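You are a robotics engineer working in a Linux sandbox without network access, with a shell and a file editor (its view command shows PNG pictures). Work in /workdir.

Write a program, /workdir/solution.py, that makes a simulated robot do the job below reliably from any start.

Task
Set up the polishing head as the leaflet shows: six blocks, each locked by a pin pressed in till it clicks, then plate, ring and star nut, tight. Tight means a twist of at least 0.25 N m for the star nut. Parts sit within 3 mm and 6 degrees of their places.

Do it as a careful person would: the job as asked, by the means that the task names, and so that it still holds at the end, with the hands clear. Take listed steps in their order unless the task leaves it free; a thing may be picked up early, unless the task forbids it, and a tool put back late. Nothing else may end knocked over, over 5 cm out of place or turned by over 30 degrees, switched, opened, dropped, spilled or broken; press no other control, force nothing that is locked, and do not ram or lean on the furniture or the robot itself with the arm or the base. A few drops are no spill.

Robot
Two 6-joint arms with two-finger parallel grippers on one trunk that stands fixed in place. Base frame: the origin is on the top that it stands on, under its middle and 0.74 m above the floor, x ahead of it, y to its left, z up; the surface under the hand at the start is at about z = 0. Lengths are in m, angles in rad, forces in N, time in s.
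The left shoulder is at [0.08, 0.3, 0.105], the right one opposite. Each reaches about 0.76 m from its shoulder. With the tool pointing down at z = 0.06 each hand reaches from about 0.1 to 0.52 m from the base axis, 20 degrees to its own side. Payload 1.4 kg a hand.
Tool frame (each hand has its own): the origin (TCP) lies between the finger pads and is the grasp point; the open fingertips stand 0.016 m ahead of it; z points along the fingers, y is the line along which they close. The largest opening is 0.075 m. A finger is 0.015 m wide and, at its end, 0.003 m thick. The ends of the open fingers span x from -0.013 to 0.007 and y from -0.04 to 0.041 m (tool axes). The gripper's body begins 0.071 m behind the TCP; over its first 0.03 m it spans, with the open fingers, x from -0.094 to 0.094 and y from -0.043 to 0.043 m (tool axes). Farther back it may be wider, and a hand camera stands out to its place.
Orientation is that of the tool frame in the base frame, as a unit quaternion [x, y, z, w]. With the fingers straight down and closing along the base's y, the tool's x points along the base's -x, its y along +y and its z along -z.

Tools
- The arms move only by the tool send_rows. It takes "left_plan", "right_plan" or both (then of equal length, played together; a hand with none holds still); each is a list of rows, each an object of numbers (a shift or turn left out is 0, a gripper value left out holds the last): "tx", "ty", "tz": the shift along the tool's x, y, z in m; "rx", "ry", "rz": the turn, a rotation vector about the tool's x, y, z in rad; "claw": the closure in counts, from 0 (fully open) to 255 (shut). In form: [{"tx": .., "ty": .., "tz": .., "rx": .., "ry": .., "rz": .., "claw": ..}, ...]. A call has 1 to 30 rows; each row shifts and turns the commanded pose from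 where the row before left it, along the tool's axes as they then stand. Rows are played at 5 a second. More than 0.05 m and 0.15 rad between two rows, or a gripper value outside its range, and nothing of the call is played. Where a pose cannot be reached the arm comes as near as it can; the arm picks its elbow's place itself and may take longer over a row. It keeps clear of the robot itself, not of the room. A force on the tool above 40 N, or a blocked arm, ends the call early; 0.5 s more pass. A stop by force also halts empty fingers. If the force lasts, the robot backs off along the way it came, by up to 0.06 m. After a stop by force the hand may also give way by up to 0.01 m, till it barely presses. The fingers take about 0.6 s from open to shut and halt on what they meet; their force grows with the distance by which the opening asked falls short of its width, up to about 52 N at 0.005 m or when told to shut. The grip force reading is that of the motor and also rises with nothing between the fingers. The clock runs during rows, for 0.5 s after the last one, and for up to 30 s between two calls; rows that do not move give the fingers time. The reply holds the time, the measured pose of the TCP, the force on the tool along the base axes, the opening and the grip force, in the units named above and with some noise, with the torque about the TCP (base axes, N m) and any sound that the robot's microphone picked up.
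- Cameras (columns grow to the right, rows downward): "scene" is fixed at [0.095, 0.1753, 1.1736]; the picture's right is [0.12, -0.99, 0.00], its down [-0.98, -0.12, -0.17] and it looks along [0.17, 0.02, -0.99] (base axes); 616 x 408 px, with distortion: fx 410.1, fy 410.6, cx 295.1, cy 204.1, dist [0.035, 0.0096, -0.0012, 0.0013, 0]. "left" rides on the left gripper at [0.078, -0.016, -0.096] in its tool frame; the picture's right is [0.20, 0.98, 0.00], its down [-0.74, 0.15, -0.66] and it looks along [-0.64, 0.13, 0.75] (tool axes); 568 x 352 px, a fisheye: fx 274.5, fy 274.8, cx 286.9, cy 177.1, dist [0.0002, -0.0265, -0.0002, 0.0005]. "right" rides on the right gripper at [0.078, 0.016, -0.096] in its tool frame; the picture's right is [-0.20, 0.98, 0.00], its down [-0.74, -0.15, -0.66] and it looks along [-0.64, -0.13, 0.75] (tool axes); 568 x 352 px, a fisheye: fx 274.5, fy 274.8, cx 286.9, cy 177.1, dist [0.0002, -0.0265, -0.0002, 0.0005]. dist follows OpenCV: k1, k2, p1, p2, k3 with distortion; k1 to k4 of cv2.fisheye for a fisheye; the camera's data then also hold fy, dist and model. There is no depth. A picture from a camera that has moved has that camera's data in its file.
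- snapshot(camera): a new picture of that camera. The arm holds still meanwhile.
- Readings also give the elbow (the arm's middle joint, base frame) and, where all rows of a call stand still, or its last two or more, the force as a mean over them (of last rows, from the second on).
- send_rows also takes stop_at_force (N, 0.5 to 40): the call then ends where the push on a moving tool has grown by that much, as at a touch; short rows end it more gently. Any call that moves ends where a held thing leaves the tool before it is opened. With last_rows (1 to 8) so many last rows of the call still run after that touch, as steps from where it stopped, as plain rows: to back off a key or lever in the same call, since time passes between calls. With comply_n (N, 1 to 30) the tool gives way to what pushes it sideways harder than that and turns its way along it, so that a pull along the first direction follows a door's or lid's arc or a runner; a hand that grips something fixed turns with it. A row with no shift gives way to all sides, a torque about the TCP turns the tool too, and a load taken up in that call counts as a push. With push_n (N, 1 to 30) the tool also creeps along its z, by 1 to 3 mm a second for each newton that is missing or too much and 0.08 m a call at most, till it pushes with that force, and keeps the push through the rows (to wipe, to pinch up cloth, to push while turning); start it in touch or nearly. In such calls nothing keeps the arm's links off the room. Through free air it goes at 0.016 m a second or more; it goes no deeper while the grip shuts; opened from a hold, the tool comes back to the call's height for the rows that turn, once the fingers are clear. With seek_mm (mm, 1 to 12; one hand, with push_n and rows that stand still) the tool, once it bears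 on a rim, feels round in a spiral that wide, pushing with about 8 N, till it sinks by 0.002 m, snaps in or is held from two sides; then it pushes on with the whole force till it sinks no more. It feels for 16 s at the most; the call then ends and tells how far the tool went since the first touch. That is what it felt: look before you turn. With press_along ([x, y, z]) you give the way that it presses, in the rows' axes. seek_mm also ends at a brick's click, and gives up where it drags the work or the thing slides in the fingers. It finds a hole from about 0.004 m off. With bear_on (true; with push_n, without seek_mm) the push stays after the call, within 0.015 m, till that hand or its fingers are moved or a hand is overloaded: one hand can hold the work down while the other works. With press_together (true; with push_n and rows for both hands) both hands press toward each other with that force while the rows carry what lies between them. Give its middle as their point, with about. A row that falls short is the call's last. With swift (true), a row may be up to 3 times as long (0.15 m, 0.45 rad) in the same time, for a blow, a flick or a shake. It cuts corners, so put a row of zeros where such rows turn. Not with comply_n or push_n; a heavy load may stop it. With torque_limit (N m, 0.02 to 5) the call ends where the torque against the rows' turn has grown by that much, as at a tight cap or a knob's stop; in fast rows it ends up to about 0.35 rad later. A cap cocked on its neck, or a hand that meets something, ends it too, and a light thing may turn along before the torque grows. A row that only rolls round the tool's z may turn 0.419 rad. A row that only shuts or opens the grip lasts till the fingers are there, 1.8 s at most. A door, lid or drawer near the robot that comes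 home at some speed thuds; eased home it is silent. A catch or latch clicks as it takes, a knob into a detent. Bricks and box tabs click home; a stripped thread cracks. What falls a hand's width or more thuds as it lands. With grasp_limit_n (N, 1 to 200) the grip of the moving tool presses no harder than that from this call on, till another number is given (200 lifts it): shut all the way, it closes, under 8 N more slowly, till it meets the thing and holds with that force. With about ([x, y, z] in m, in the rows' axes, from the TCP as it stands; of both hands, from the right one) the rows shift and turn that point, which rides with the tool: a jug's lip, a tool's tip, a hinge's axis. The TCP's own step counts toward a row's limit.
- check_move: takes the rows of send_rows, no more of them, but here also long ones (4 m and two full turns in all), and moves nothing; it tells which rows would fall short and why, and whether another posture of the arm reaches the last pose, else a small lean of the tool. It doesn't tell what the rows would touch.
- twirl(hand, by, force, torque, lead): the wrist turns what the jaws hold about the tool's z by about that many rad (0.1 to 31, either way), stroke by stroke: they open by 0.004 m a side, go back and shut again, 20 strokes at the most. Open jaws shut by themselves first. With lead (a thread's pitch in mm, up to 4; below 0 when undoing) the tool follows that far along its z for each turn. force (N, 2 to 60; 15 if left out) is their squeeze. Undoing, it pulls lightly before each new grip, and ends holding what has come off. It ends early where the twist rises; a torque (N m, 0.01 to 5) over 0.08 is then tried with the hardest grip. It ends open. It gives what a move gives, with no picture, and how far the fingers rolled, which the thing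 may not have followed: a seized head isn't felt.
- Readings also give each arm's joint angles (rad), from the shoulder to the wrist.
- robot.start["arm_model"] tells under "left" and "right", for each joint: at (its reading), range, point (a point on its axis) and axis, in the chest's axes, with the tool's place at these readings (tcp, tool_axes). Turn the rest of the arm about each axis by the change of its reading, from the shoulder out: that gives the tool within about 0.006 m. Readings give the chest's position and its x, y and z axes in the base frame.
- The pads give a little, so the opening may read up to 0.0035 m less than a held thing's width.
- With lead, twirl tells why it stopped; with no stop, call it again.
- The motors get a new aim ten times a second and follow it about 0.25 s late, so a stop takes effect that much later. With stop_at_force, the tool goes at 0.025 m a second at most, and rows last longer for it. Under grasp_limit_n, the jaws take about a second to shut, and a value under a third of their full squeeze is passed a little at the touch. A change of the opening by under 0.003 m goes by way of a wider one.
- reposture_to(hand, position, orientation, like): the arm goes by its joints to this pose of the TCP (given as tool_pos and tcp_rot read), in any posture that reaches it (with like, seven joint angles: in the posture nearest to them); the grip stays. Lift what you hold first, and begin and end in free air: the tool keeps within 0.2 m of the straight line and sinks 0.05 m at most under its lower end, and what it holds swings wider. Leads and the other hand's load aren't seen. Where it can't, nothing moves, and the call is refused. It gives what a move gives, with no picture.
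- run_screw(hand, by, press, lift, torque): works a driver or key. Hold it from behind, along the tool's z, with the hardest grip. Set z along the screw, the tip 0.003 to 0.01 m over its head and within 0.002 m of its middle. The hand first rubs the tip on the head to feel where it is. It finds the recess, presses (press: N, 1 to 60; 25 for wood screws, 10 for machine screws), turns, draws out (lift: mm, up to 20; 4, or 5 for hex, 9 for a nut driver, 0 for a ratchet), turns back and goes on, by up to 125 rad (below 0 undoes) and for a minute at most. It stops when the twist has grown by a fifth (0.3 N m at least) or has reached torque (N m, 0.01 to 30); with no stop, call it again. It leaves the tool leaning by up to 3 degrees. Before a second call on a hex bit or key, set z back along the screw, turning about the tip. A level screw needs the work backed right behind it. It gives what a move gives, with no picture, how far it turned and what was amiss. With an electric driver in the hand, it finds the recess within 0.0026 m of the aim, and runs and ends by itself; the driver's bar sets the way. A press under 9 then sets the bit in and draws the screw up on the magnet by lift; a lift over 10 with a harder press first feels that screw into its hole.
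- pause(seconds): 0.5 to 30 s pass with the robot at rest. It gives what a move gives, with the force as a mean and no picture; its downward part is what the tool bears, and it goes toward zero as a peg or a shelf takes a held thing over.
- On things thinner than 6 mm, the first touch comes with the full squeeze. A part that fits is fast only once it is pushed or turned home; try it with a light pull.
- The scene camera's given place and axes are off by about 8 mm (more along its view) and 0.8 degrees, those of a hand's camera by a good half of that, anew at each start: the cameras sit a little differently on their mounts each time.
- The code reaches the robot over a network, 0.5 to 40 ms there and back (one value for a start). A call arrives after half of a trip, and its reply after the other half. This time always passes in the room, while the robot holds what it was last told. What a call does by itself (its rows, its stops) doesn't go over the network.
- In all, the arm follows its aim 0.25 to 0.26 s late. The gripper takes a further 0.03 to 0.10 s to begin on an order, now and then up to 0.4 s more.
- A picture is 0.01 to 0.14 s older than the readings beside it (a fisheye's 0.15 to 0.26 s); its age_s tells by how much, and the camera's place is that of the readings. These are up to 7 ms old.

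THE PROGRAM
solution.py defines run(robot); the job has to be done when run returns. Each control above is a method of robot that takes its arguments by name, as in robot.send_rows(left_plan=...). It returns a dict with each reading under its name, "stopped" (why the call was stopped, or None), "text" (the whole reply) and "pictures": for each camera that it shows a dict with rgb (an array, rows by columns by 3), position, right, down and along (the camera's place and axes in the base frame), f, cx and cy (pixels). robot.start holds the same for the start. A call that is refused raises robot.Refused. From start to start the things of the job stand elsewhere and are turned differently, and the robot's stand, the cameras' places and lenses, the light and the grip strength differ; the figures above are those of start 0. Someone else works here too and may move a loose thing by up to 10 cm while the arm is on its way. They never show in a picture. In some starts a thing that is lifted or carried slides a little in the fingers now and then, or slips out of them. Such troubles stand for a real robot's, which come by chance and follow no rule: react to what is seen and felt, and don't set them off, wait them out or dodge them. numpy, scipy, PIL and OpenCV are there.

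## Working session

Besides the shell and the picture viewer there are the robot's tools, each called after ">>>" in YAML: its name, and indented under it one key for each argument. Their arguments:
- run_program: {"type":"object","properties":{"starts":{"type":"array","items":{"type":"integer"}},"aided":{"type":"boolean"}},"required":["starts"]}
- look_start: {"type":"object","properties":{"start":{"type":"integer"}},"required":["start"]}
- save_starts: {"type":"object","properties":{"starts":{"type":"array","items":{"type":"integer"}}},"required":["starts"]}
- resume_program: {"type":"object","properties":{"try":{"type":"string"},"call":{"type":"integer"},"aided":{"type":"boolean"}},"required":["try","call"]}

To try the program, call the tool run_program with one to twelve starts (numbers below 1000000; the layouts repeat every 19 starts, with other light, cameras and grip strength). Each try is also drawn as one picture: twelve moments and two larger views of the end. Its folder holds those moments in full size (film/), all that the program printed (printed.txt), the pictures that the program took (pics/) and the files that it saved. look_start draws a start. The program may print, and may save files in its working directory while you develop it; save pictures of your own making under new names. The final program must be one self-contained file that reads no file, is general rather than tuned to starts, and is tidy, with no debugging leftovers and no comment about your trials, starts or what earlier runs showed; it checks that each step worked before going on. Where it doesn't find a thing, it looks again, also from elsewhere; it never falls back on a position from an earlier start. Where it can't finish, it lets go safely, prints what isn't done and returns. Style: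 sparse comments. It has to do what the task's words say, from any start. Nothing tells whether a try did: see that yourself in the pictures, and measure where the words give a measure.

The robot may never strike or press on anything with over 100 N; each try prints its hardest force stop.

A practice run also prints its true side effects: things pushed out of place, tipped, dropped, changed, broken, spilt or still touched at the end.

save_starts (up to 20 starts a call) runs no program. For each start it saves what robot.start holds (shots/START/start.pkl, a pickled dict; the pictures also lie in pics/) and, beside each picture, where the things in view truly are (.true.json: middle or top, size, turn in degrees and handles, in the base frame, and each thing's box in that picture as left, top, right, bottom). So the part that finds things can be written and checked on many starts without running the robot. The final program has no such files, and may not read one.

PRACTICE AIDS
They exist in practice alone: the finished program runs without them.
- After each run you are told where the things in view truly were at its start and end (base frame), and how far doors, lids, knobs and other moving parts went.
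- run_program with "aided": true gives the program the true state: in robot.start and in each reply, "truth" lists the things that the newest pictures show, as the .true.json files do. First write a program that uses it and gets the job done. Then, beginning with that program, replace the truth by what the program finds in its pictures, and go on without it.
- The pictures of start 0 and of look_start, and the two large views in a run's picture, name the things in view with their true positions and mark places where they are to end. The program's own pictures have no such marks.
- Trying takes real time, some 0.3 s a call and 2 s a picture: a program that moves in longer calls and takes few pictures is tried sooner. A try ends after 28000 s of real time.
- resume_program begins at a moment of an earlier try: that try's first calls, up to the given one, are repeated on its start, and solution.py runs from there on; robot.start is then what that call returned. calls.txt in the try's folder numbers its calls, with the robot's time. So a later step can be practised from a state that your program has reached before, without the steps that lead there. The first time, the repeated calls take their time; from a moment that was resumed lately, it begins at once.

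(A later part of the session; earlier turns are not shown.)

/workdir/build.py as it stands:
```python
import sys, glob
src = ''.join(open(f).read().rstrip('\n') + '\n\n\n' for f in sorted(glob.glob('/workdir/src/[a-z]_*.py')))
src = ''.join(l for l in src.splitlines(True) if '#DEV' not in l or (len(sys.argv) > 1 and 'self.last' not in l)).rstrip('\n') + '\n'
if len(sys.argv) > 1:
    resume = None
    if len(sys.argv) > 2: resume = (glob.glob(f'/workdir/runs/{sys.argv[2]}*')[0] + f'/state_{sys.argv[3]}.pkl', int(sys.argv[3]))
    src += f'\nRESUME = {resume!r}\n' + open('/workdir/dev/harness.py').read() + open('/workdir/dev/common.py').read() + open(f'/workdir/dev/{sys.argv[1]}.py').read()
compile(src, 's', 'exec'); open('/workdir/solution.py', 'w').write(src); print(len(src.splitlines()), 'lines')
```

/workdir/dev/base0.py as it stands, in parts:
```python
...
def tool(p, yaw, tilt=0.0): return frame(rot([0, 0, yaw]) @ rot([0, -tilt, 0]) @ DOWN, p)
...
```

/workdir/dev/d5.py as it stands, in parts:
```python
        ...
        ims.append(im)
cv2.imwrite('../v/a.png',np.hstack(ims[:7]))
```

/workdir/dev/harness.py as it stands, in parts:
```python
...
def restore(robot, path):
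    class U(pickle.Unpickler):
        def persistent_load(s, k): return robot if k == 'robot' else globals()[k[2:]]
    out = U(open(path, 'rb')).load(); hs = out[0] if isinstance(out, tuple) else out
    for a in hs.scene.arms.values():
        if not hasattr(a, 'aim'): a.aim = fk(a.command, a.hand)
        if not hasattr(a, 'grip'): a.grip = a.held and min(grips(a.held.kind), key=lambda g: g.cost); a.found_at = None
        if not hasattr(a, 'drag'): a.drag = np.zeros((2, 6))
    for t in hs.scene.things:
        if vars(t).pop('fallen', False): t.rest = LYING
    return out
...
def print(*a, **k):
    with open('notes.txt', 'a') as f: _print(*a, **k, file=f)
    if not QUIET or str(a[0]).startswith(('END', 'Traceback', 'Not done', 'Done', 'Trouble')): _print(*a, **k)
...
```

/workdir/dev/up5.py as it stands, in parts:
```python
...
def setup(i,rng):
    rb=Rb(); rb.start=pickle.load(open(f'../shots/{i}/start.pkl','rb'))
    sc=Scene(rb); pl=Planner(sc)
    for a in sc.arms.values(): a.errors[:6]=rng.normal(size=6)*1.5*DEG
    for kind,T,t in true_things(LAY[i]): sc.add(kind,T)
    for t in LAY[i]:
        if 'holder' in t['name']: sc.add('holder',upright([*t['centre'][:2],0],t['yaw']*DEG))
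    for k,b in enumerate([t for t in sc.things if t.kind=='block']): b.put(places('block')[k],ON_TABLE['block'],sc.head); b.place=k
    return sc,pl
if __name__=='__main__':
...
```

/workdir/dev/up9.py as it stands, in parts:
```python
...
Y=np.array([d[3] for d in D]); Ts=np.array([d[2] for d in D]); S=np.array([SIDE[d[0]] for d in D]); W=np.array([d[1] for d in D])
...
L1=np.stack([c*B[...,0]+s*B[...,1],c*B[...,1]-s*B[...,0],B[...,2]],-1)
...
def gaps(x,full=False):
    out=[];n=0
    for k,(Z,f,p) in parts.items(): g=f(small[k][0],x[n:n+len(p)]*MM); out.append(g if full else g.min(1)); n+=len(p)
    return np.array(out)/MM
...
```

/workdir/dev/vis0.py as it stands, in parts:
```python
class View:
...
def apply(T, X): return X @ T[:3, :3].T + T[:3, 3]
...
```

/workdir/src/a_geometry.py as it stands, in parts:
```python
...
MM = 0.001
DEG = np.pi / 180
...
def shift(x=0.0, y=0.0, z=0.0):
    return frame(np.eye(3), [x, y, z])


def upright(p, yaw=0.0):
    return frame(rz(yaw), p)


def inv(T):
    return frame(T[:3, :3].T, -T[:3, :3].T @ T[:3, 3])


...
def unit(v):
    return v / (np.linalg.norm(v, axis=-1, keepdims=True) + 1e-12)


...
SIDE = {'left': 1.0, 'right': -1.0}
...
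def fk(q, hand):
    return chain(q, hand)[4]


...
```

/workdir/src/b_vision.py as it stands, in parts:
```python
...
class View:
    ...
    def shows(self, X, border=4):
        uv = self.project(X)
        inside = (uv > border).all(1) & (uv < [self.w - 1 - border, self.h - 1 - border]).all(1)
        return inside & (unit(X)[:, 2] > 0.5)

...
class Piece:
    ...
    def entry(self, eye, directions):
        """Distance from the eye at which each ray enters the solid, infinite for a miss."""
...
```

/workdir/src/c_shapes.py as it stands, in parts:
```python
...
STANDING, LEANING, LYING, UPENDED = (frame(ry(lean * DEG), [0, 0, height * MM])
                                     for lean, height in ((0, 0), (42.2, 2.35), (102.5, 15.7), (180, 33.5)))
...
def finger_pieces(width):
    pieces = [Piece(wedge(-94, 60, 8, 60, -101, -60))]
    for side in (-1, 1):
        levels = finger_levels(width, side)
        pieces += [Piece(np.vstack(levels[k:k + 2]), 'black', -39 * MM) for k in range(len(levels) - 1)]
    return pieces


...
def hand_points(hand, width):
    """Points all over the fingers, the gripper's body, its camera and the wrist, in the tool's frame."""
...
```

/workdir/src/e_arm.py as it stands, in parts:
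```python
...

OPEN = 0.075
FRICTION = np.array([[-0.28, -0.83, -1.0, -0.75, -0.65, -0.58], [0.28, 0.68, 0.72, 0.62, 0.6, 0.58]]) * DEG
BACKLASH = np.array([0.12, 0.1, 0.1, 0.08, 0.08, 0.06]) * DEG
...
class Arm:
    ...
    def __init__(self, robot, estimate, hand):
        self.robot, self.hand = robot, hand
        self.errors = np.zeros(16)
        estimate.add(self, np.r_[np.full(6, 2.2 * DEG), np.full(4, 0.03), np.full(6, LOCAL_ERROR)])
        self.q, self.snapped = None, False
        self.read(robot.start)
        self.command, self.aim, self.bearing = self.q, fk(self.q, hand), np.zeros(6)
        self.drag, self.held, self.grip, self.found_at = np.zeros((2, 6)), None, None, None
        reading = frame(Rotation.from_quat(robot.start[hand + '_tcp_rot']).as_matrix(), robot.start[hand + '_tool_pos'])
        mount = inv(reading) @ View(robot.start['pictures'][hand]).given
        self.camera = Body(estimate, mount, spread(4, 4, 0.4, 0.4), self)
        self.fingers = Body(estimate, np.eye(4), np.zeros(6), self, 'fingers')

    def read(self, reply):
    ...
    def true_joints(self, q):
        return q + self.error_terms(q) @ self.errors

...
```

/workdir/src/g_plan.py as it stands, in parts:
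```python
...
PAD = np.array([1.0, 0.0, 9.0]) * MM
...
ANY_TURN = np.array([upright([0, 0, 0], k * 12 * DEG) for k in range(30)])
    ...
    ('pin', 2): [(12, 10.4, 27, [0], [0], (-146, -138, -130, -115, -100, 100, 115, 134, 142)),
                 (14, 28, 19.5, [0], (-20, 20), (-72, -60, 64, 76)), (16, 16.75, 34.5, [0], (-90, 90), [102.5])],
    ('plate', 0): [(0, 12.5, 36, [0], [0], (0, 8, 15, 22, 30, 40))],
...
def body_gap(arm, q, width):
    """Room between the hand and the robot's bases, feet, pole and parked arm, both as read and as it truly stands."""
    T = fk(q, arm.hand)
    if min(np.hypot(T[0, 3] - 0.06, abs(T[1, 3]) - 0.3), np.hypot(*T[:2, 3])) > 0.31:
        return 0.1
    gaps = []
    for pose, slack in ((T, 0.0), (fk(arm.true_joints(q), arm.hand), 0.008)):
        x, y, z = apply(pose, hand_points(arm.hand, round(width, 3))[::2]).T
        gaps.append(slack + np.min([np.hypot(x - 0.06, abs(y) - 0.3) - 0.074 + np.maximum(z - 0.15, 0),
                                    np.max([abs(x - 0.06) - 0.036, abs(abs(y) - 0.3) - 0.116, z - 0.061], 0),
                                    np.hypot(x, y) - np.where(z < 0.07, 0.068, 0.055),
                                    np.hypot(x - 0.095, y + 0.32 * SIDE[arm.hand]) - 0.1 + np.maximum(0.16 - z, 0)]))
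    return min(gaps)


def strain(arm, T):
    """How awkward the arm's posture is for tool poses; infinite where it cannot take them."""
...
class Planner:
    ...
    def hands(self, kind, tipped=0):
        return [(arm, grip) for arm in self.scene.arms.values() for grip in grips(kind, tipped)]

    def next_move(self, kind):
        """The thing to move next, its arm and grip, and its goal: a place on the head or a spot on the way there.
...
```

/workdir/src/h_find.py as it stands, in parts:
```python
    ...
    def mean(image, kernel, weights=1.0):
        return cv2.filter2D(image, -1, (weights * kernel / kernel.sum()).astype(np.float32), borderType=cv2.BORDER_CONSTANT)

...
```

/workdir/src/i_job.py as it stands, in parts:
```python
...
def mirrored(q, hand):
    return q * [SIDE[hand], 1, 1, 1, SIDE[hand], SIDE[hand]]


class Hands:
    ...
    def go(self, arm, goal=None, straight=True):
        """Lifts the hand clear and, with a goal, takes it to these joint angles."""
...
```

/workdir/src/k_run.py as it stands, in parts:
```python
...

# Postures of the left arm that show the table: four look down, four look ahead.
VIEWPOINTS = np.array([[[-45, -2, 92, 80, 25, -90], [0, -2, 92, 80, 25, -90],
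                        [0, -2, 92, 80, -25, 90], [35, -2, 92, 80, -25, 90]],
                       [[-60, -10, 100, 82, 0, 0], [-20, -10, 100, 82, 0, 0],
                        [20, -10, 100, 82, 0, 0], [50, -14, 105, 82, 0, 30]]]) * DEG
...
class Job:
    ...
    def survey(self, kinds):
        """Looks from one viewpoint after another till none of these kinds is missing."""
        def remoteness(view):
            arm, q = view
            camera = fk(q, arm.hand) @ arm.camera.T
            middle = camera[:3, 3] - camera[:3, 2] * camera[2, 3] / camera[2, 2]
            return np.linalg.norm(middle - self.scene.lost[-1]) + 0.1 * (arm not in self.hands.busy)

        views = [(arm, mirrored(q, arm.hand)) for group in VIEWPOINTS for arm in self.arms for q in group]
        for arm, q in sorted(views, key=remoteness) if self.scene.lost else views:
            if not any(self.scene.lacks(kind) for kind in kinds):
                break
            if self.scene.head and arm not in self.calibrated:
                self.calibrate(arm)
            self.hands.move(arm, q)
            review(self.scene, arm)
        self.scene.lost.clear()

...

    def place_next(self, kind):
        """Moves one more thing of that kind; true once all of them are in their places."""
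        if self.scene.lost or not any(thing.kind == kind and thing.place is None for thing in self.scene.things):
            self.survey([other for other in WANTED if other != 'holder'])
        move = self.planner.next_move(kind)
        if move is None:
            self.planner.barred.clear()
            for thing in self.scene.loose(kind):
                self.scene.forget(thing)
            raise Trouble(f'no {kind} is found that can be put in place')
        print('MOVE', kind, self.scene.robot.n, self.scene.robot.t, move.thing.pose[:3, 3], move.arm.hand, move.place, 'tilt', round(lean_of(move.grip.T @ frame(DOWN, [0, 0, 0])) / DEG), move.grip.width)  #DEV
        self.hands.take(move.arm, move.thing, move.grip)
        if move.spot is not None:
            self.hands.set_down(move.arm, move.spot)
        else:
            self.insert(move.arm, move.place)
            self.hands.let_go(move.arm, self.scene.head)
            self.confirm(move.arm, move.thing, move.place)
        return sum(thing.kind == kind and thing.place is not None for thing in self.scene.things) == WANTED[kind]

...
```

>>> resume_program:
  try: "runs/045_start55"
  call: 2

```text
start 55: the program ran to its end; ended at 63 s after 1067 calls; force stops 0; side effects: none; picture: runs/050_start55/film.png
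truly, at the start (base frame, m): polishing head middle [0.309, 0.115, 0.04], turned -94.0 degrees; abrasive block middle [0.173, 0.321, 0.029], turned 21.0 degrees; abrasive block middle [0.248, 0.429, 0.029], turned -128.0 degrees; abrasive block middle [0.315, 0.32, 0.029], turned 7.0 degrees; abrasive block middle [0.413, 0.364, 0.029], turned 0.0 degrees; abrasive block middle [0.369, 0.531, 0.029], turned 22.0 degrees; clamp plate middle [0.415, -0.153, 0.008], turned -68.0 degrees; water ring middle [0.236, -0.316, 0.006], turned 118.0 degrees; lock pin middle [0.212, -0.098, 0.021], turned -79.0 degrees; lock pin middle [0.222, -0.151, 0.021], turned -79.0 degrees; lock pin middle [0.076, -0.1, 0.017], turned 74.0 degrees; lock pin middle [0.265, -0.087, 0.021], turned -79.0 degrees; lock pin middle [0.275, -0.14, 0.021], turned -79.0 degrees; lock pin middle [0.285, -0.194, 0.021], turned -79.0 degrees; star nut middle [0.383, -0.346, 0.008], turned 37.0 degrees; pin holder middle [0.248, -0.146, 0.007], turned -79.0 degrees
truly, at the end (base frame, m): polishing head middle [0.309, 0.115, 0.04], turned -94.0 degrees; abrasive block middle [0.173, 0.321, 0.029], turned 21.0 degrees; abrasive block middle [0.142, 0.43, 0.029], turned 51.0 degrees; abrasive block middle [0.248, 0.429, 0.029], turned -128.0 degrees; abrasive block middle [0.315, 0.32, 0.029], turned 7.0 degrees; abrasive block middle [0.413, 0.364, 0.029], turned 0.0 degrees; abrasive block middle [0.369, 0.531, 0.029], turned 22.0 degrees; clamp plate middle [0.415, -0.153, 0.008], turned -68.0 degrees; water ring middle [0.236, -0.316, 0.006], turned 118.0 degrees; lock pin middle [0.212, -0.098, 0.021], turned -79.0 degrees; lock pin middle [0.222, -0.151, 0.021], turned -79.0 degrees;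 lock pin middle [0.076, -0.1, 0.017], turned 74.0 degrees; lock pin middle [0.265, -0.087, 0.021], turned -79.0 degrees; lock pin middle [0.275, -0.14, 0.021], turned -79.0 degrees; lock pin middle [0.285, -0.194, 0.021], turned -79.0 degrees; star nut middle [0.383, -0.346, 0.008], turned 37.0 degrees
END right 130 74.80193257331848
END right 130 72.34504270553589
END left 130 85.0071611404419
END left 130 70.91537237167358
END right 130 75.5801305770874
END right 130 79.97274565696716
END left 130 88.3567407131195
END left 130 92.08357906341553
END calls 1067 sim 60.0 real 680 waiting 674
```

```bash
cd /workdir/dev && python3 up9.py | cut -c1-150 | head -42
```

```text
foot [ 36. 110.  58. -31.]
link [  7.  52.  -1.  16. 138. -26.]
upper [ 18.  29. -12.]
pbase [51. 57.]
pole [6.]
2832 1124 free<-4 77 hit>4 162 Counter({'foot': 597, 'pbase': 256, 'link': 133, 'upper': 69, 'pole': 69})
r 0.02 hit 42 pbase [-24. -87.  69.] hand [-26. -16.  -8.] [44. 48. 63. 42. 51.] [109. -16. 133.  53.  13.  46.]
r 0.02 hit 37 pole [-14. -41. 318.] hand [  -8.  -36. -260.] [ 53.  77. 102.  49.  37.] [110.  -9. 127.  73.  -6. 102.]
l 0.02 hit 36 foot [  42. -146.   88.] hand [  6. -21. -13.] [36. 64. 89. 44. 41.] [-102.   -7.  130.   70.   17.  -54.]
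l 0.02 hit 34 pbase [ -1. -84.  61.] hand [  2. -14.  15.] [ 72. 120. 159.  34.  38.] [-107.   27.   82.   67.    3.  -80.]
r 0.02 hit 33 pbase [ 4. 81. 67.] hand [  6.  30. -36.] [ 40.  97. 128.  33.  59.] [105.  41.  73.  68.  -9.  58.]
r 0.02 hit 32 pbase [  1. -82.  63.] hand [-15.  15.   3.] [ 52. 101. 123.  32.  34.] [114. -13. 130.  62. -21. -84.]
l 0.06 hit 28 foot [ -60. -138.   86.] hand [  6.  36. -13.] [28. 72. 99. 47. 30.] [-106.  -12.  127.   67.    4.   64.]
r 0.02 hit 27 foot [-12. 137.  66.] hand [-94.  45. -65.] [27. 78. 96. 29. 39.] [ 98.  -5. 139.  54. -26. 100.]
l 0.02 hit 26 foot [ -57. -136.   83.] hand [  6. -25. -22.] [ 26.  77. 101.  61.  36.] [-111.   -8.  128.   74.  -21.  -90.]
l 0.02 hit 26 foot [  39. -126.   84.] hand [ 96. -10. -78.] [26. 44. 52. 38. 56.] [-110.  -12.  138.   50.   -9.  -46.]
l 0.06 hit 25 foot [61. 92. 83.] hand [-32. -53. -67.] [ 25.  43.  27. 136. 152.] [-79.  46.  65.  42.   3. -26.]
l 0.03 hit 25 foot [-23. 113.  83.] hand [-4. 14. 15.] [ 25.  52.  83.  97. 104.] [-106.   44.   57.   76.   23.  -81.]
l 0.02 hit 24 upper [28. 54.  4.] hand [-94.   0. -65.] [ 25.  35.  24. 185. 205.] [-78.  57.  47.  57.  -9. -51.]
l 0.02 hit 24 pole [ -9.  29. 148.] hand [-94. -30. -65.] [60. 55. 75. 40. 24.] [-113.  -14.  130.   58.   21.   40.]
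l 0.02 hit 24 pole [-23. -19. 175.] hand [  60.    1. -130.] [ 51.  68. 108.  46.  24.] [-94.  23.  90.  49.   1.  35.]
l 0.02 hit 24 pbase [-16.  63.  73.] hand [-66. -27. -50.] [29. 67. 80. 24. 31.] [-104.  -12.  140.   46.   -4.   38.]
r 0.06 hit 22 foot [ 14. 132.  68.] hand [  5. -58. -67.] [22. 70. 89. 31. 42.] [ 97.  -3. 139.  56. -42. -91.]
l 0.02 hit 21 pbase [-18. -68.  61.] hand [-26. -16.  -8.] [ 67. 123. 152.  21.  32.] [-105.   26.   89.   63.    0.  -94.]
l 0.02 hit 19 pole [-15.  21. 157.] hand [ -94.   45. -101.] [ 66.  97. 116.  28.  19.] [-100.   -8.  128.   60.   -1.  -62.]
l 0.02 hit 19 upper [-23.  49.  46.] hand [-94. -45. -65.] [ 23.  35.  19. 150. 159.] [-78.  38.  85.   5. -19. -26.]
r 0.02 free -19 foot [16. 91. 15.] hand [ 7. 12. 15.] [-19.  28.  27.  79. 124.] [ 63.  24. 126.  73.   7.   7.]
l 0.06 hit 18 pbase [ -1. -56.  73.] hand [-66. -42. -50.] [ 51. 108. 126.  18.  38.] [-105.   33.   86.   65.   33.  -71.]
l 0.06 hit 18 pole [ -5.  24. 167.] hand [-94. -15. -65.] [67. 62. 85. 27. 18.] [-111.  -20.  133.   47.   12.   35.]
l 0.02 hit 18 pbase [47. 38. 70.] hand [-61. -26. -45.] [ 44.  92. 109.  18.  21.] [-84.   4. 124.  52.  -4. -45.]
l 0.06 free -18 foot [19. 80.  9.] hand [ 7. 29. 15.] [-18.  31.  36. 147. 192.] [-69.  55.  69.  41. -47.  95.]
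l 0.02 hit 17 pbase [20. 63. 62.] hand [-43.  22. -27.] [ 47.  86. 106.  17.  38.] [-110.  -13.  139.   47.   13.  -62.]
l 0.02 hit 17 pole [ 23.   5. 105.] hand [-94. -45. -65.] [ 55.  84. 100.  17.  17.] [-95.  -6. 130.  56.  -5.  38.]
l 0.02 hit 17 pbase [24. 63. 60.] hand [-18. -20. -18.] [ 48.  98. 117.  17.  35.] [-106.  -14.  137.   49.   24.   71.]
l 0.06 hit 17 pbase [58. 33. 61.] hand [-43. -37. -27.] [ 87. 140. 157.  17.  22.] [-79.   3. 125.  44. -15. -60.]
l 0.02 hit 17 pole [-22.  -7. 288.] hand [ -44.   36. -260.] [ 33.  70. 118.  56.  17.] [-103.   20.  100.   29.   21.   53.]
l 0.02 hit 17 foot [53. 67. 74.] hand [-55. -25. -41.] [ 17.  38.  26. 166. 191.] [-78.  49.  61.  47. -15. -48.]
l 0.06 hit 17 foot [ 52. 106.  75.] hand [  5. -58. -67.] [ 17.  36.  21. 134. 131.] [-79.  36.  86.  10.  -6. -24.]
l 0.02 hit 17 upper [ 25.  46. -37.] hand [-12. -12.   6.] [ 20.  26.  17. 197. 233.] [-75.  49.  58.  36. -39. -43.]
r 0.02 hit 16 pole [ 23.  -0. 130.] hand [ -77.   45. -101.] [77. 66. 81. 17. 16.] [ 89.   8. 117.  65.  -2.  -0.]
r 0.02 free -16 foot [20. 93. 15.] hand [  7. -12.  15.] [-16.  22.  15. 141. 182.] [ 38.  13. 135.  67.  22.  -5.]
l 0.02 hit 16 pole [ 16.  16. 308.] hand [ -80.   36. -260.] [70. 45. 69. 33. 16.] [-97.  -4. 127.  55.  15. -26.]
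```

```bash
cd /workdir/dev && cat > up10.py <<'E'
from up9 import *
def panel(P,title,R=.14,n=280):
    im=np.full((n,n,3),255,np.uint8); P=P[(abs(P[:,:2])<R-1e-4).all(1)]; u=((P[:,:2]+R)/(2*R)*n).astype(int)
    for g in np.arange(-.1,.11,.05): k=int((g+R)/(2*R)*n); im[k,:]=(255,200,200); im[:,k]=(255,200,200)
    im[n-1-u[:,1],u[:,0]]=0; cv2.putText(im,title,(3,n-6),0,.45,(0,0,255)); im[0]=im[:,0]=(0,0,255); return im
F=Y==0; rows=[]
def sl(Z,m,zs,name): 
    P=Z[m].reshape(-1,3); return np.hstack([panel(P[(P[:,2]>a*MM)&(P[:,2]<b*MM)],f'{name} z{a}-{b}') for a,b in zip(zs,zs[1:])])
rows=[sl(B,F,[0,15,30,45,55,65],'foot'),sl(L1,F&own,[60,80,100,125,150,200],'own'),sl(L1,F&~own,[60,80,100,125,150,200],'other'),sl(X,F,[0,30,55,75,120,330],'pole')]
cv2.imwrite('../v/a.png',np.vstack(rows))
E
python3 up10.py
```

```text
(no output)
```

View /workdir/v/a.png

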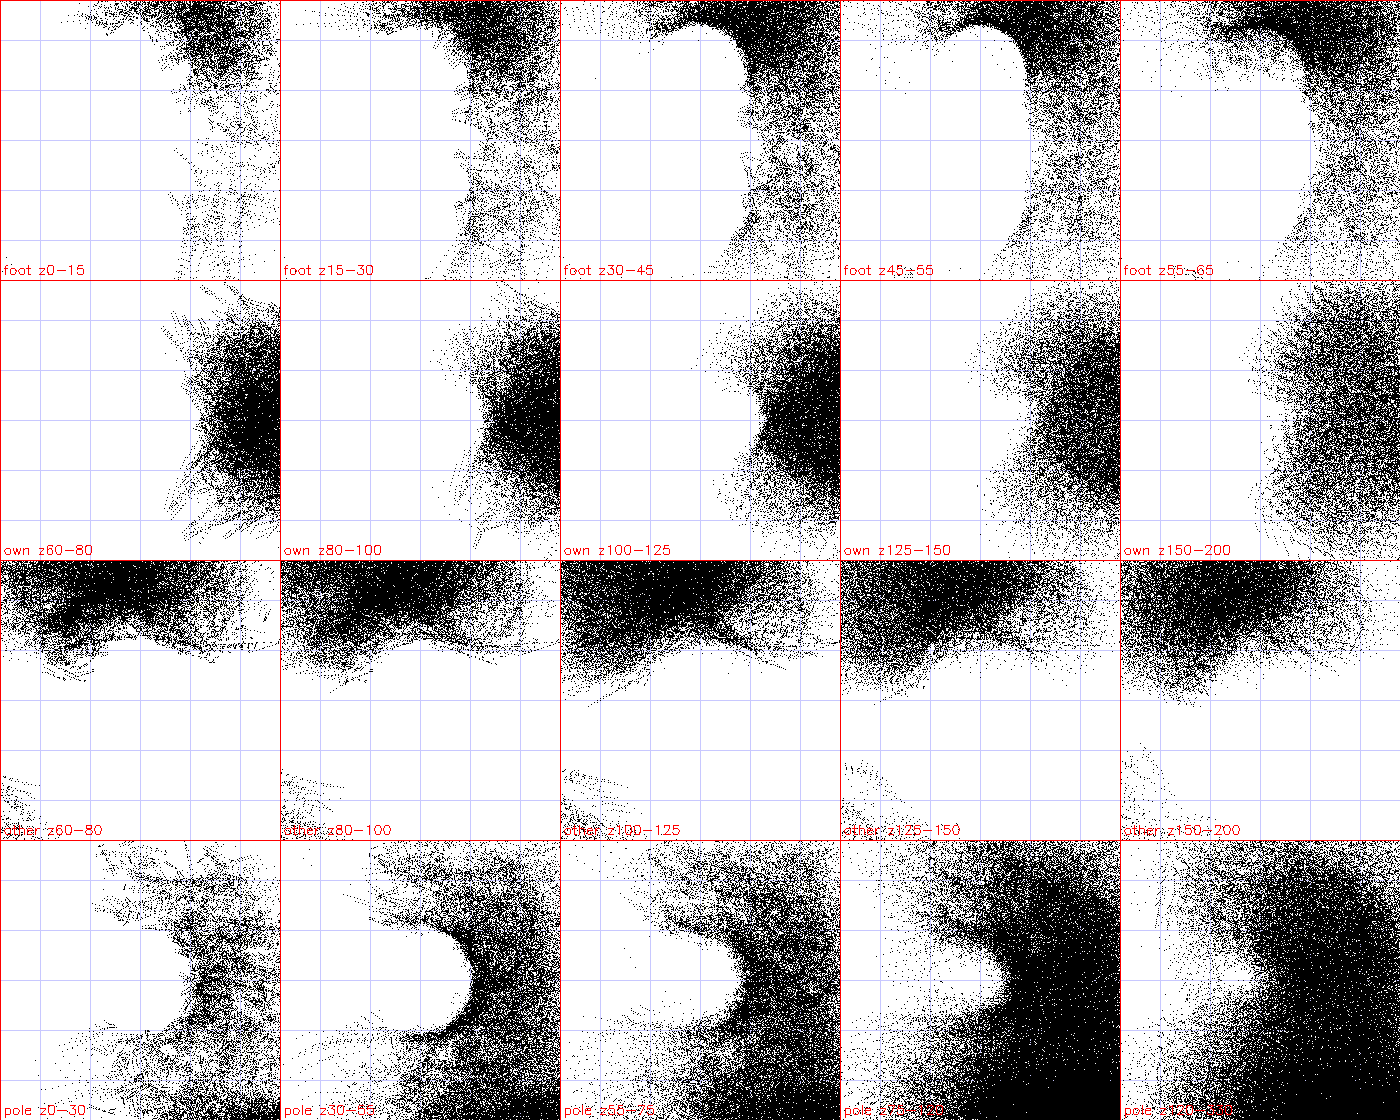

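```bash
cd /workdir/dev && cat > up11.py <<'E'
from up9 import *
def tight(X,hs):
    x,y,z=np.moveaxis(X,-1,0); a=np.minimum(abs(abs(y)-.3),.08)
    return np.array([np.hypot(x-.06,abs(y)-.3)-.064+np.maximum(z-.15,0), np.maximum(np.hypot(x-.06,abs(abs(y)-.3)-a)-.053+.2*a,z-.058), np.hypot(x,y)-np.where(z<.07,.056,.03),
       np.hypot(x-.095,y+.32*hs)-.085+np.maximum(.16-z,0)]).min(-1)
if __name__=='__main__':
    G=tight(X,S[:,None]); g=G.min(0)/MM; j=G.argmin(0)
    for k,n in enumerate(('base','foot','pole','other')):
        print(n,'hit',(Y[j==k]>0).sum(),np.percentile(g[(j==k)&(Y>0)],[5,25,50,75,90,95,99]).round(),'free',np.percentile(g[(j==k)&(Y==0)],[1,5,25]).round())
    from up5 import setup
    for seed in range(2):
      sc,pl=setup(17,np.random.default_rng(seed))
      for a in sc.arms.values(): a.errors[:]=0
      P=upright([.104,-.205,0],97.5*DEG)@LYING if seed==0 else upright([.12,-.212,0],12*DEG)@LYING
      out=[]
      for name,h,w,tilts,skews in (('knob',28,17.8,(-100,-88,-72,-60,-48,52,64,76,88,100),(-35,-20,0,20,35)),('knob',31,17.8,(-100,-88,-72,-60,-48,52,64,76,88,100),(-20,0,20)),('ends',16.75,34.5,[102.5],(-90,90))):
        for t,s,a in itertools.product(tilts,skews,sc.arms.values()):
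            T=P@ANY_TURN@tool([0,0,h*MM],0,t*DEG)@upright([0,0,0],s*DEG)@shift(*-PAD); c=strain(a,T)
            best=None
            for k in np.flatnonzero(c<np.inf):
                Z=apply(T[k],hand_points(a.hand,round(w*MM+.012,3)))
                if Z[:,2].min()>MM: o=(tight(Z,SIDE[a.hand]).min(),name,h,t,s,a.hand,k,c[k].round(1),(tight(Z,SIDE[a.hand])/MM).round()); best=o if best is None or o[0]>best[0] else best
            if best: out.append(best)
      for o in sorted(out,key=lambda o:-o[0])[:14]: print(*o[1:])
      print()
E
python3 up11.py
```

```text
base hit 256 [-31. -19. -11.  -5.  -1.   1.   7.] free [-34. -26. -13.]
foot hit 433 [-6. -4. -2. -0.  2.  3.  7.] free [-11.  -2.  -0.]
pole hit 333 [-26. -19. -12.  -7.  -4.   5.  15.] free [-29. -25. -14.]
other hit 102 [-49. -36. -20.  -7.  -3.  -0.   2.] free [-54. -43. -26.]
knob 31 64 20 right 1 0.3 [ 50.   9.  30. 172.]
knob 28 76 20 right 1 0.1 [ 23.   7.  40. 211.]
knob 28 64 20 right 1 0.3 [ 47.   6.  31. 174.]
knob 31 76 0 right 0 0.1 [ 12.   6.   5. 215.]
knob 28 76 0 right 0 0.1 [  9.   4.   8. 218.]
knob 28 88 35 right 1 0.1 [  3.  12.  74. 260.]
ends 16.75 102.5 90 left 0 1.5 [  8.   3. 116.  14.]
ends 16.75 102.5 90 right 0 1.2 [  9.   3. 116. 385.]
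knob 28 64 0 right 0 0.2 [ 34.   3.   0. 180.]
knob 28 88 -20 right 0 0.3 [  6.  -0.  32. 261.]
knob 28 -72 20 left 16 0.1 [24. -1. 48. 42.]
knob 31 64 0 right 0 0.2 [ 37.   5.  -2. 177.]
knob 31 -72 0 left 15 0.0 [11. -4.  3. 40.]
knob 28 -72 -20 left 14 0.1 [ 3. -5.  0. 28.]

knob 31 64 0 right 0 0.2 [ 49.  46. 180. 408.]
knob 28 64 0 right 0 0.2 [ 47.  43. 178. 408.]
knob 31 64 20 right 1 0.2 [ 48.  42. 180. 410.]
knob 31 64 -20 right 29 0.3 [ 49.  41. 166. 365.]
knob 28 88 20 right 0 0.3 [ 43.  40. 145. 388.]
knob 28 64 20 right 1 0.3 [ 45.  39. 179. 411.]
knob 28 76 20 right 1 0.3 [ 40.  39. 175. 413.]
knob 28 64 -20 right 29 0.3 [ 47.  38. 164. 363.]
knob 31 76 0 right 0 0.2 [ 31.  47. 175. 406.]
knob 31 100 20 right 0 0.8 [ 31.  37. 141. 403.]
knob 28 88 35 right 1 0.6 [ 30.  36. 154. 394.]
knob 31 64 -20 left 29 1.1 [ 44.  41. 166.  30.]
knob 28 76 0 right 0 0.2 [ 29.  44. 173. 406.]
knob 28 100 20 right 0 0.8 [ 28.  34. 141. 403.]
```

```bash
cd /workdir && python3 - <<'E'
p='src/g_plan.py'; s=open(p).read()
old=s[s.index("    gaps = []\n    for pose, slack"):s.index("    return min(gaps)")]
new="""    gaps, berth = [], arm.berth
    for pose, slack in ((T, 0.0), (fk(arm.true_joints(q), arm.hand), 0.004 + 0.4 * berth)):
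        x, y, z = apply(pose, hand_points(arm.hand, round(width, 3))[::2]).T
        along = np.clip(abs(y) - 0.3, -0.08, 0.08)
        foot = np.maximum(np.hypot(x - 0.06, abs(y) - 0.3 - along) - 0.053 + 0.2 * abs(along), z - 0.058) - 0.3 * berth
        shoulder = np.hypot(x - 0.06, abs(y) - 0.3) - 0.064 + np.maximum(z - 0.15, 0) - berth
        pole = np.hypot(x, y) - np.where(z < 0.07, 0.058 + berth, 0.03 + 2.5 * berth)
        parked = np.hypot(x - 0.095, y + 0.32 * SIDE[arm.hand]) - 0.09 + np.maximum(0.16 - z, 0) - berth
        gaps.append(slack + np.min([foot, shoulder, pole, parked]))
"""
s=s.replace(old,new).replace("the robot's bases, feet, pole and parked arm, both","the robot itself, both").replace("(14, 28, 19.5,","(14, 30, 19.5,")
open(p,'w').write(s)
p='src/e_arm.py'; s=open(p).read()
s=s.replace("OPEN = 0.075\n","OPEN, BERTH = 0.075, 0.01\n").replace("self.q, self.snapped = None, False","self.q, self.snapped, self.berth = None, False, BERTH")
open(p,'w').write(s)
p='src/k_run.py'; s=open(p).read()
s=s.replace("""        move = self.planner.next_move(kind)
        if move is None:
""","""        move = self.choose(kind, BERTH) or self.choose(kind, 0.0)
        if move is None:
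""").replace('''    def place_next(self, kind):
''','''    def choose(self, kind, berth):
        """The next move for which the hands give the robot itself that berth."""
        for arm in self.arms:
            if arm.berth < berth and arm in self.hands.busy:
                self.hands.go(arm)
            arm.berth = berth
        return self.planner.next_move(kind)

    def place_next(self, kind):
''')
open(p,'w').write(s)
p='dev/harness.py'; s=open(p).read()
s=s.replace("        if not hasattr(a, 'drag')","        if not hasattr(a, 'berth'): a.berth = BERTH\n        if not hasattr(a, 'drag')")
open(p,'w').write(s)
E
cd dev; cat > up12.py <<'E'
from up5 import *
sc,pl=setup(17,np.random.default_rng(0))
def cover(V):
    xs,ys=np.arange(0.0,.62,.03),np.arange(-.72,.01,.03); P=np.array([[x,y,.015] for x in xs for y in ys]); best=np.full(len(P),.99)
    for a in sc.arms.values():
        v=View(sc.robot.start['pictures'][a.hand])
        for q in V:
            C=fk(mirrored(q,a.hand),a.hand)@a.camera.T; Z=apply(inv(C),P); ok=v.shows(Z,14)
            for pc in finger_pieces(.05): ok&=np.isinf(pc.entry(a.camera.T[:3,3],unit(Z)@a.camera.T[:3,:3].T))
            best=np.where(ok,np.minimum(best,np.linalg.norm(Z,axis=1)),best)
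    print('    ',*[f'{y*100:3.0f}' for y in ys])
    for x,r in zip(xs,best.reshape(len(xs),-1)): print(f'{x*100:3.0f}:',*[f'{b*100:3.0f}' for b in r])
V=list(np.vstack(VIEWPOINTS)); cover(V)
for q in ([-50,-25,95,85,-20,50],):
    q=np.array(q)*DEG; a=sc.arms['left']; a.errors[:]=0; T=fk(q,'left'); print(T[:3,3],(T@a.camera.T)[:3,2:].T,body_gap(a,q,.075)); cover(V+[q])
E
python3 up12.py
```

```text
     -72 -69 -66 -63 -60 -57 -54 -51 -48 -45 -42 -39 -36 -33 -30 -27 -24 -21 -18 -15 -12  -9  -6  -3   0
  0:  49  46  44  42  40  38  37  35  34  33  32  32  31  50  50  47  47  47  46  44  41  39  37  31  33
  3:  95  45  43  41  39  37  35  34  32  31  30  30  48  48  45  45  45  45  45  43  41  38  36  30  32
  6:  94  92  42  40  38  36  34  32  31  30  29  28  42  43  43  43  43  43  43  43  40  38  28  30  31
  9:  47  45  42  39  37  35  33  31  30  28  28  27  40  41  42  41  41  41  41  41  40  38  28  29  31
 12:  47  44  42  40  37  34  32  30  29  27  27  26  39  39  40  39  39  39  39  40  40  27  28  29  31
 15:  45  42  40  39  37  35  31  30  28  27  26  37  37  38  38  38  37  37  38  38  26  27  28  30  31
 18:  44  42  40  37  35  33  31  29  28  26  25  35  36  37  37  36  36  36  36  26  27  28  29  30  32
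 21:  44  42  40  37  35  33  31  29  28  26  25  34  35  36  36  35  35  35  27  27  28  28  30  31  33
 24:  45  42  40  37  35  33  31  30  28  27  26  26  26  27  26  26  26  26  27  27  29  30  31  32  34
 27:  45  43  40  38  36  34  34  30  29  27  26  27  27  26  26  27  27  27  27  28  29  31  32  34  35
 30:  46  43  43  41  39  35  33  31  30  28  27  28  28  28  28  28  28  28  29  30  31  32  33  35  37
 33:  49  46  44  42  37  36  34  32  31  30  29  30  29  29  29  30  30  30  30  31  32  33  34  36  38
 36:  50  47  45  41  39  37  34  33  32  31  30  31  31  31  31  31  31  31  32  33  33  34  34  37  39
 39:  51  49  44  42  40  38  35  34  33  33  32  31  33  32  33  33  33  33  33  33  33  34  35  39  41
 42:  52  48  45  43  42  40  35  35  34  34  34  33  33  33  33  34  33  33  33  34  34  34  35  41  43
 45:  50  48  46  44  42  40  36  36  35  35  34  34  34  34  34  35  34  34  34  34  35  35  36  39  40
 48:  50  48  46  44  43  38  38  37  36  36  35  35  34  34  35  37  36  35  35  35  36  36  39  40  41
 51:  51  49  47  45  43  40  39  38  38  37  36  36  35  36  39  38  37  36  37  37  37  37  40  41  42
 54:  52  50  48  46  42  41  41  40  39  38  37  37  37  42  41  40  39  38  38  38  38  39  41  42  44
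 57:  53  51  49  47  44  43  42  41  40  39  39  38  42  42  42  41  40  40  40  40  40  40  43  44  45
 60:  54  52  50  47  46  45  44  43  42  41  40  40  44  44  44  43  42  42  41  41  42  42  43  45  47
[0.11 0.1  0.27] [[ 0.65 -0.33 -0.69]
 [ 0.03  0.14  0.36]] 0.0631386225126028
     -72 -69 -66 -63 -60 -57 -54 -51 -48 -45 -42 -39 -36 -33 -30 -27 -24 -21 -18 -15 -12  -9  -6  -3   0
  0:  49  46  44  42  40  38  37  35  34  33  32  32  31  50  50  47  36  35  46  44  41  39  37  31  33
  3:  95  45  43  41  39  37  35  34  32  31  30  30  48  48  45  37  36  35  35  34  41  38  36  30  32
  6:  94  92  42  40  38  36  34  32  31  30  29  28  42  43  38  37  36  35  35  34  35  35  28  30  31
  9:  47  45  42  39  37  35  33  31  30  28  28  27  40  40  38  37  36  35  35  35  35  35  28  29  31
 12:  47  44  42  40  37  34  32  30  29  27  27  26  39  39  39  38  37  36  36  35  35  27  28  29  31
 15:  45  42  40  39  37  35  31  30  28  27  26  37  37  38  38  38  37  37  36  36  26  27  28  30  31
 18:  44  42  40  37  35  33  31  29  28  26  25  35  36  37  37  36  36  36  36  26  27  28  29  30  32
 21:  44  42  40  37  35  33  31  29  28  26  25  34  35  36  36  35  35  35  27  27  28  28  30  31  33
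 24:  45  42  40  37  35  33  31  30  28  27  26  26  26  27  26  26  26  26  27  27  29  30  31  32  34
 27:  45  43  40  38  36  34  34  30  29  27  26  27  27  26  26  27  27  27  27  28  29  31  32  34  35
 30:  46  43  43  41  39  35  33  31  30  28  27  28  28  28  28  28  28  28  29  30  31  32  33  35  37
 33:  49  46  44  42  37  36  34  32  31  30  29  30  29  29  29  30  30  30  30  31  32  33  34  36  38
 36:  50  47  45  41  39  37  34  33  32  31  30  31  31  31  31  31  31  31  32  33  33  34  34  37  39
 39:  51  49  44  42  40  38  35  34  33  33  32  31  33  32  33  33  33  33  33  33  33  34  35  39  41
 42:  52  48  45  43  42  40  35  35  34  34  34  33  33  33  33  34  33  33  33  34  34  34  35  41  43
 45:  50  48  46  44  42  40  36  36  35  35  34  34  34  34  34  35  34  34  34  34  35  35  36  39  40
 48:  50  48  46  44  43  38  38  37  36  36  35  35  34  34  35  37  36  35  35  35  36  36  39  40  41
 51:  51  49  47  45  43  40  39  38  38  37  36  36  35  36  39  38  37  36  37  37  37  37  40  41  42
 54:  52  50  48  46  42  41  41  40  39  38  37  37  37  42  41  40  39  38  38  38  38  39  41  42  44
 57:  53  51  49  47  44  43  42  41  40  39  39  38  42  42  42  41  40  40  40  40  40  40  43  44  45
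 60:  54  52  50  47  46  45  44  43  42  41  40  40  44  44  44  43  42  42  41  41  42  42  43  45  47
```

```bash
cd /workdir/dev; cat > up13.py <<'E'
exec(open('up12.py').read().split('V=list')[0])
a=sc.arms['left']; a.errors[:]=0; v=View(sc.robot.start['pictures']['left']); rng=np.random.default_rng(0)
P=np.array([[x,y,.015] for x in np.arange(.02,.22,.02) for y in np.arange(.06,.38,.02) if np.hypot((x-.06)/.06,(y-.3)/.115)>1]); out=[]
for q in itertools.product(range(-60,31,15),(-25,-15,-5),(105,115,125),(82,),(-20,0,20),(-105,-90,-60,-30,0,30,60,90)):
    Q=np.array(q)*DEG; T=fk(Q,'left')
    if T[2,3]<.15: continue
    Z=apply(inv(T@a.camera.T),P); ok=v.shows(Z,25)&(np.linalg.norm(Z,axis=1)<.33)
    if ok.mean()<.5: continue
    for pc in finger_pieces(.05): ok&=np.isinf(pc.entry(a.camera.T[:3,3],unit(Z)@a.camera.T[:3,:3].T))
    g=body_gap(a,Q,.075)
    if g>.025: out.append((ok.mean().round(2),q,T[:3,3],round(g,3)))
out.sort(key=lambda o:-o[0])
for o in out[:12]: print(o)
cover(list(np.vstack(VIEWPOINTS))+[np.array(out[0][1])*DEG])
E
python3 up13.py | head -24
```

```text
(np.float64(0.87), (-45, -15, 115, 82, -20, 30), array([0.12, 0.13, 0.16]), np.float64(0.066))
(np.float64(0.83), (-60, -15, 115, 82, -20, 30), array([0.07, 0.12, 0.16]), np.float64(0.044))
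(np.float64(0.82), (-60, -25, 115, 82, -20, 30), array([0.07, 0.13, 0.18]), np.float64(0.053))
(np.float64(0.79), (-60, -25, 115, 82, 0, 30), array([0.12, 0.16, 0.16]), np.float64(0.052))
(np.float64(0.79), (-45, -25, 115, 82, -20, 30), array([0.11, 0.14, 0.18]), np.float64(0.063))
(np.float64(0.75), (-60, -25, 115, 82, -20, 0), array([0.08, 0.15, 0.17]), np.float64(0.06))
(np.float64(0.75), (-60, -25, 115, 82, 0, -105), array([0.2 , 0.15, 0.17]), np.float64(0.089))
(np.float64(0.75), (-60, -5, 105, 82, -20, 30), array([0.09, 0.09, 0.16]), np.float64(0.03))
(np.float64(0.75), (-30, -15, 115, 82, -20, 30), array([0.16, 0.15, 0.16]), np.float64(0.066))
(np.float64(0.71), (-45, -25, 115, 82, -20, 0), array([0.12, 0.16, 0.17]), np.float64(0.06))
(np.float64(0.71), (-30, -25, 115, 82, -20, 30), array([0.15, 0.16, 0.18]), np.float64(0.063))
(np.float64(0.7), (-45, -5, 105, 82, -20, 30), array([0.15, 0.1 , 0.16]), np.float64(0.08))
     -72 -69 -66 -63 -60 -57 -54 -51 -48 -45 -42 -39 -36 -33 -30 -27 -24 -21 -18 -15 -12  -9  -6  -3   0
  0:  49  46  44  42  40  38  37  35  34  33  32  32  31  50  50  47  47  45  43  41  38  36  37  31  33
  3:  95  45  43  41  39  37  35  34  32  31  30  30  48  30  29  27  26  25  25  25  25  26  27  28  30
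  6:  94  92  42  40  38  36  34  32  31  30  29  28  32  30  28  27  26  25  25  25  25  26  27  28  29
  9:  47  45  42  39  37  35  33  31  30  28  28  27  32  30  28  27  26  25  25  25  25  26  27  28  30
 12:  47  44  42  40  37  34  32  30  29  27  27  26  32  30  29  28  26  26  25  25  26  26  27  28  30
 15:  45  42  40  39  37  35  31  30  28  27  26  35  33  31  30  28  27  27  26  26  26  27  28  29  31
 18:  44  42  40  37  35  33  31  29  28  26  25  35  34  32  31  29  28  28  27  26  27  28  29  30  32
 21:  44  42  40  37  35  33  31  29  28  26  25  34  35  33  32  31  30  29  27  27  28  28  30  31  33
 24:  45  42  40  37  35  33  31  30  28  27  26  26  26  27  26  26  26  26  27  27  29  30  31  32  34
 27:  45  43  40  38  36  34  34  30  29  27  26  27  27  26  26  27  27  27  27  28  29  31  32  34  35
 30:  46  43  43  41  39  35  33  31  30  28  27  28  28  28  28  28  28  28  29  30  31  32  33  35  37
```

```bash
cd /workdir && python3 - <<'E'
p='src/k_run.py'; s=open(p).read()
old=s[s.index("# Postures of the left arm"):s.index("PARTS = ")]
new="""# Postures of the left arm (degrees) that look down at the table, at the arm's own foot, and ahead.
VIEWPOINTS = [[[-45, -2, 92, 80, 25, -90], [0, -2, 92, 80, 25, -90], [0, -2, 92, 80, -25, 90], [35, -2, 92, 80, -25, 90]],
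              [[-45, -15, 115, 82, -20, 30]],
              [[-60, -10, 100, 82, 0, 0], [-20, -10, 100, 82, 0, 0], [20, -10, 100, 82, 0, 0], [50, -14, 105, 82, 0, 30]]]
"""
s=s.replace(old,new).replace("views = [(arm, mirrored(q, arm.hand)) for group in VIEWPOINTS for arm in self.arms for q in group]","views = [(arm, mirrored(q, arm.hand)) for group in VIEWPOINTS for arm in self.arms for q in np.radians(group)]")
open(p,'w').write(s)
E
python3 build.py x26 047_start55 197; cd dev; (nohup python3 plansim.py 2 0 1 3 4 5 6 7 8 9 10 11 12 13 14 15 16 17 18 > o1.txt 2>&1 &) ; sed -i 's/^    return sc,pl/    for a in sc.arms.values(): a.berth=float(os.environ.get("BERTH",BERTH))\n    return sc,pl/' up5.py; BERTH=0 python3 up5.py 2>&1 | sed -n 1,18p | cut -c1-150
```

```text
2087 lines
0 r1:76w18/0.5 r1:88w18/0.8 l2:76w20/1.8 r2:76w20/1.3 r2:76w20/2.0
20 l1:76w18/0.8 r1:76w18/0.3 r1:88w18/0.4 l2:100w27/1.1 l2:76w20/3.0 r2:76w20/1.2 r2:76w20/1.5
40 r1:76w18/0.2 r1:88w18/0.3 l2:76w20/2.0 r2:76w20/1.2 r2:76w20/1.3
60 l1:-72w18/0.2 l1:-60w18/0.3 r1:76w18/0.2 l2:76w20/2.9 r2:64w20/0.6 r2:76w20/1.2 r2:76w20/1.3
80 l1:-60w18/0.1 r1:64w18/1.4 r2:76w20/1.2
100 l2:102w34/1.5
120 l2:102w34/3.3 r2:102w34/0.3
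140 r2:102w34/0.2
160
180 l2:-130w27/2.5 l2:-115w27/0.9 l2:-100w27/0.7
200 l2:-138w27/1.9 l2:-130w27/0.9 l2:-115w27/0.9 l2:-100w27/1.0 l2:134w27/2.0 r2:-138w27/1.3 r2:-130w27/0.3 r2:-115w27/0.5 r2:-100w27/1.0
220 l2:-138w27/3.0 l2:-130w27/2.9 l2:134w27/1.7 l2:142w27/1.0 r2:-138w27/1.3 r2:-130w27/0.2 r2:-115w27/0.6 r2:-100w27/1.0
240 l2:142w27/0.3 r2:-138w27/1.3 r2:-130w27/0.2
260
280 l2:102w34/1.2
300 l2:102w34/4.1 r2:102w34/0.3
320 l2:102w34/0.5
340 r2:76w20/1.4
```

>>> resume_program:
  try: "runs/047_start55"
  call: 965

```text
start 55: the program ran to its end; ended at 1810 s after 108 calls; force stops 0; side effects: none; picture: runs/051_start55/film.png
truly, at the start (base frame, m): polishing head middle [0.309, 0.115, 0.04], turned -94.0 degrees; abrasive block middle [0.173, 0.321, 0.029], turned 21.0 degrees; abrasive block middle [0.248, 0.429, 0.029], turned -128.0 degrees; abrasive block middle [0.315, 0.32, 0.029], turned 7.0 degrees; abrasive block middle [0.413, 0.364, 0.029], turned 0.0 degrees; abrasive block middle [0.369, 0.531, 0.029], turned 22.0 degrees; clamp plate middle [0.415, -0.153, 0.008], turned -68.0 degrees; water ring middle [0.236, -0.316, 0.006], turned 118.0 degrees; lock pin middle [0.212, -0.098, 0.021], turned -79.0 degrees; lock pin middle [0.222, -0.151, 0.021], turned -79.0 degrees; lock pin middle [0.076, -0.1, 0.017], turned 74.0 degrees; lock pin middle [0.265, -0.087, 0.021], turned -79.0 degrees; lock pin middle [0.275, -0.14, 0.021], turned -79.0 degrees; lock pin middle [0.285, -0.194, 0.021], turned -79.0 degrees; star nut middle [0.383, -0.346, 0.008], turned 37.0 degrees; pin holder middle [0.248, -0.146, 0.007], turned -79.0 degrees
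truly, at the end (base frame, m): polishing head middle [0.309, 0.115, 0.04], turned -94.0 degrees; abrasive block middle [0.315, 0.196, 0.061], turned 85.0 degrees; abrasive block middle [0.236, 0.08, 0.061], turned -154.0 degrees; abrasive block middle [0.242, 0.16, 0.061], turned 146.0 degrees; abrasive block middle [0.377, 0.069, 0.061], turned -34.0 degrees; abrasive block middle [0.303, 0.033, 0.061], turned -94.0 degrees; abrasive block middle [0.383, 0.15, 0.061], turned 26.0 degrees; clamp plate middle [0.415, -0.153, 0.008], turned -68.0 degrees; water ring middle [0.236, -0.316, 0.006], turned 118.0 degrees; lock pin middle [0.193, 0.058, 0.05], turned -162.0 degrees; lock pin middle [0.202, 0.188, 0.057], turned -65.0 degrees; lock pin middle [0.417, 0.042, 0.05], turned 8.0 degrees; lock pin middle [0.319, 0.244, 0.05], turned 41.0 degrees; lock pin middle [0.3, -0.015, 0.05], turned 176.0 degrees; star nut middle [0.383, -0.346, 0.008], turned 37.0 degrees; pin holder middle [0.248, -0.145, 0.007], turned -79.0 degrees
Not done: fitting the clamp plate, fitting the water ring, fitting the star nut, tightening the star nut.
END calls 305 sim 1809.9 real 226 waiting 220
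```

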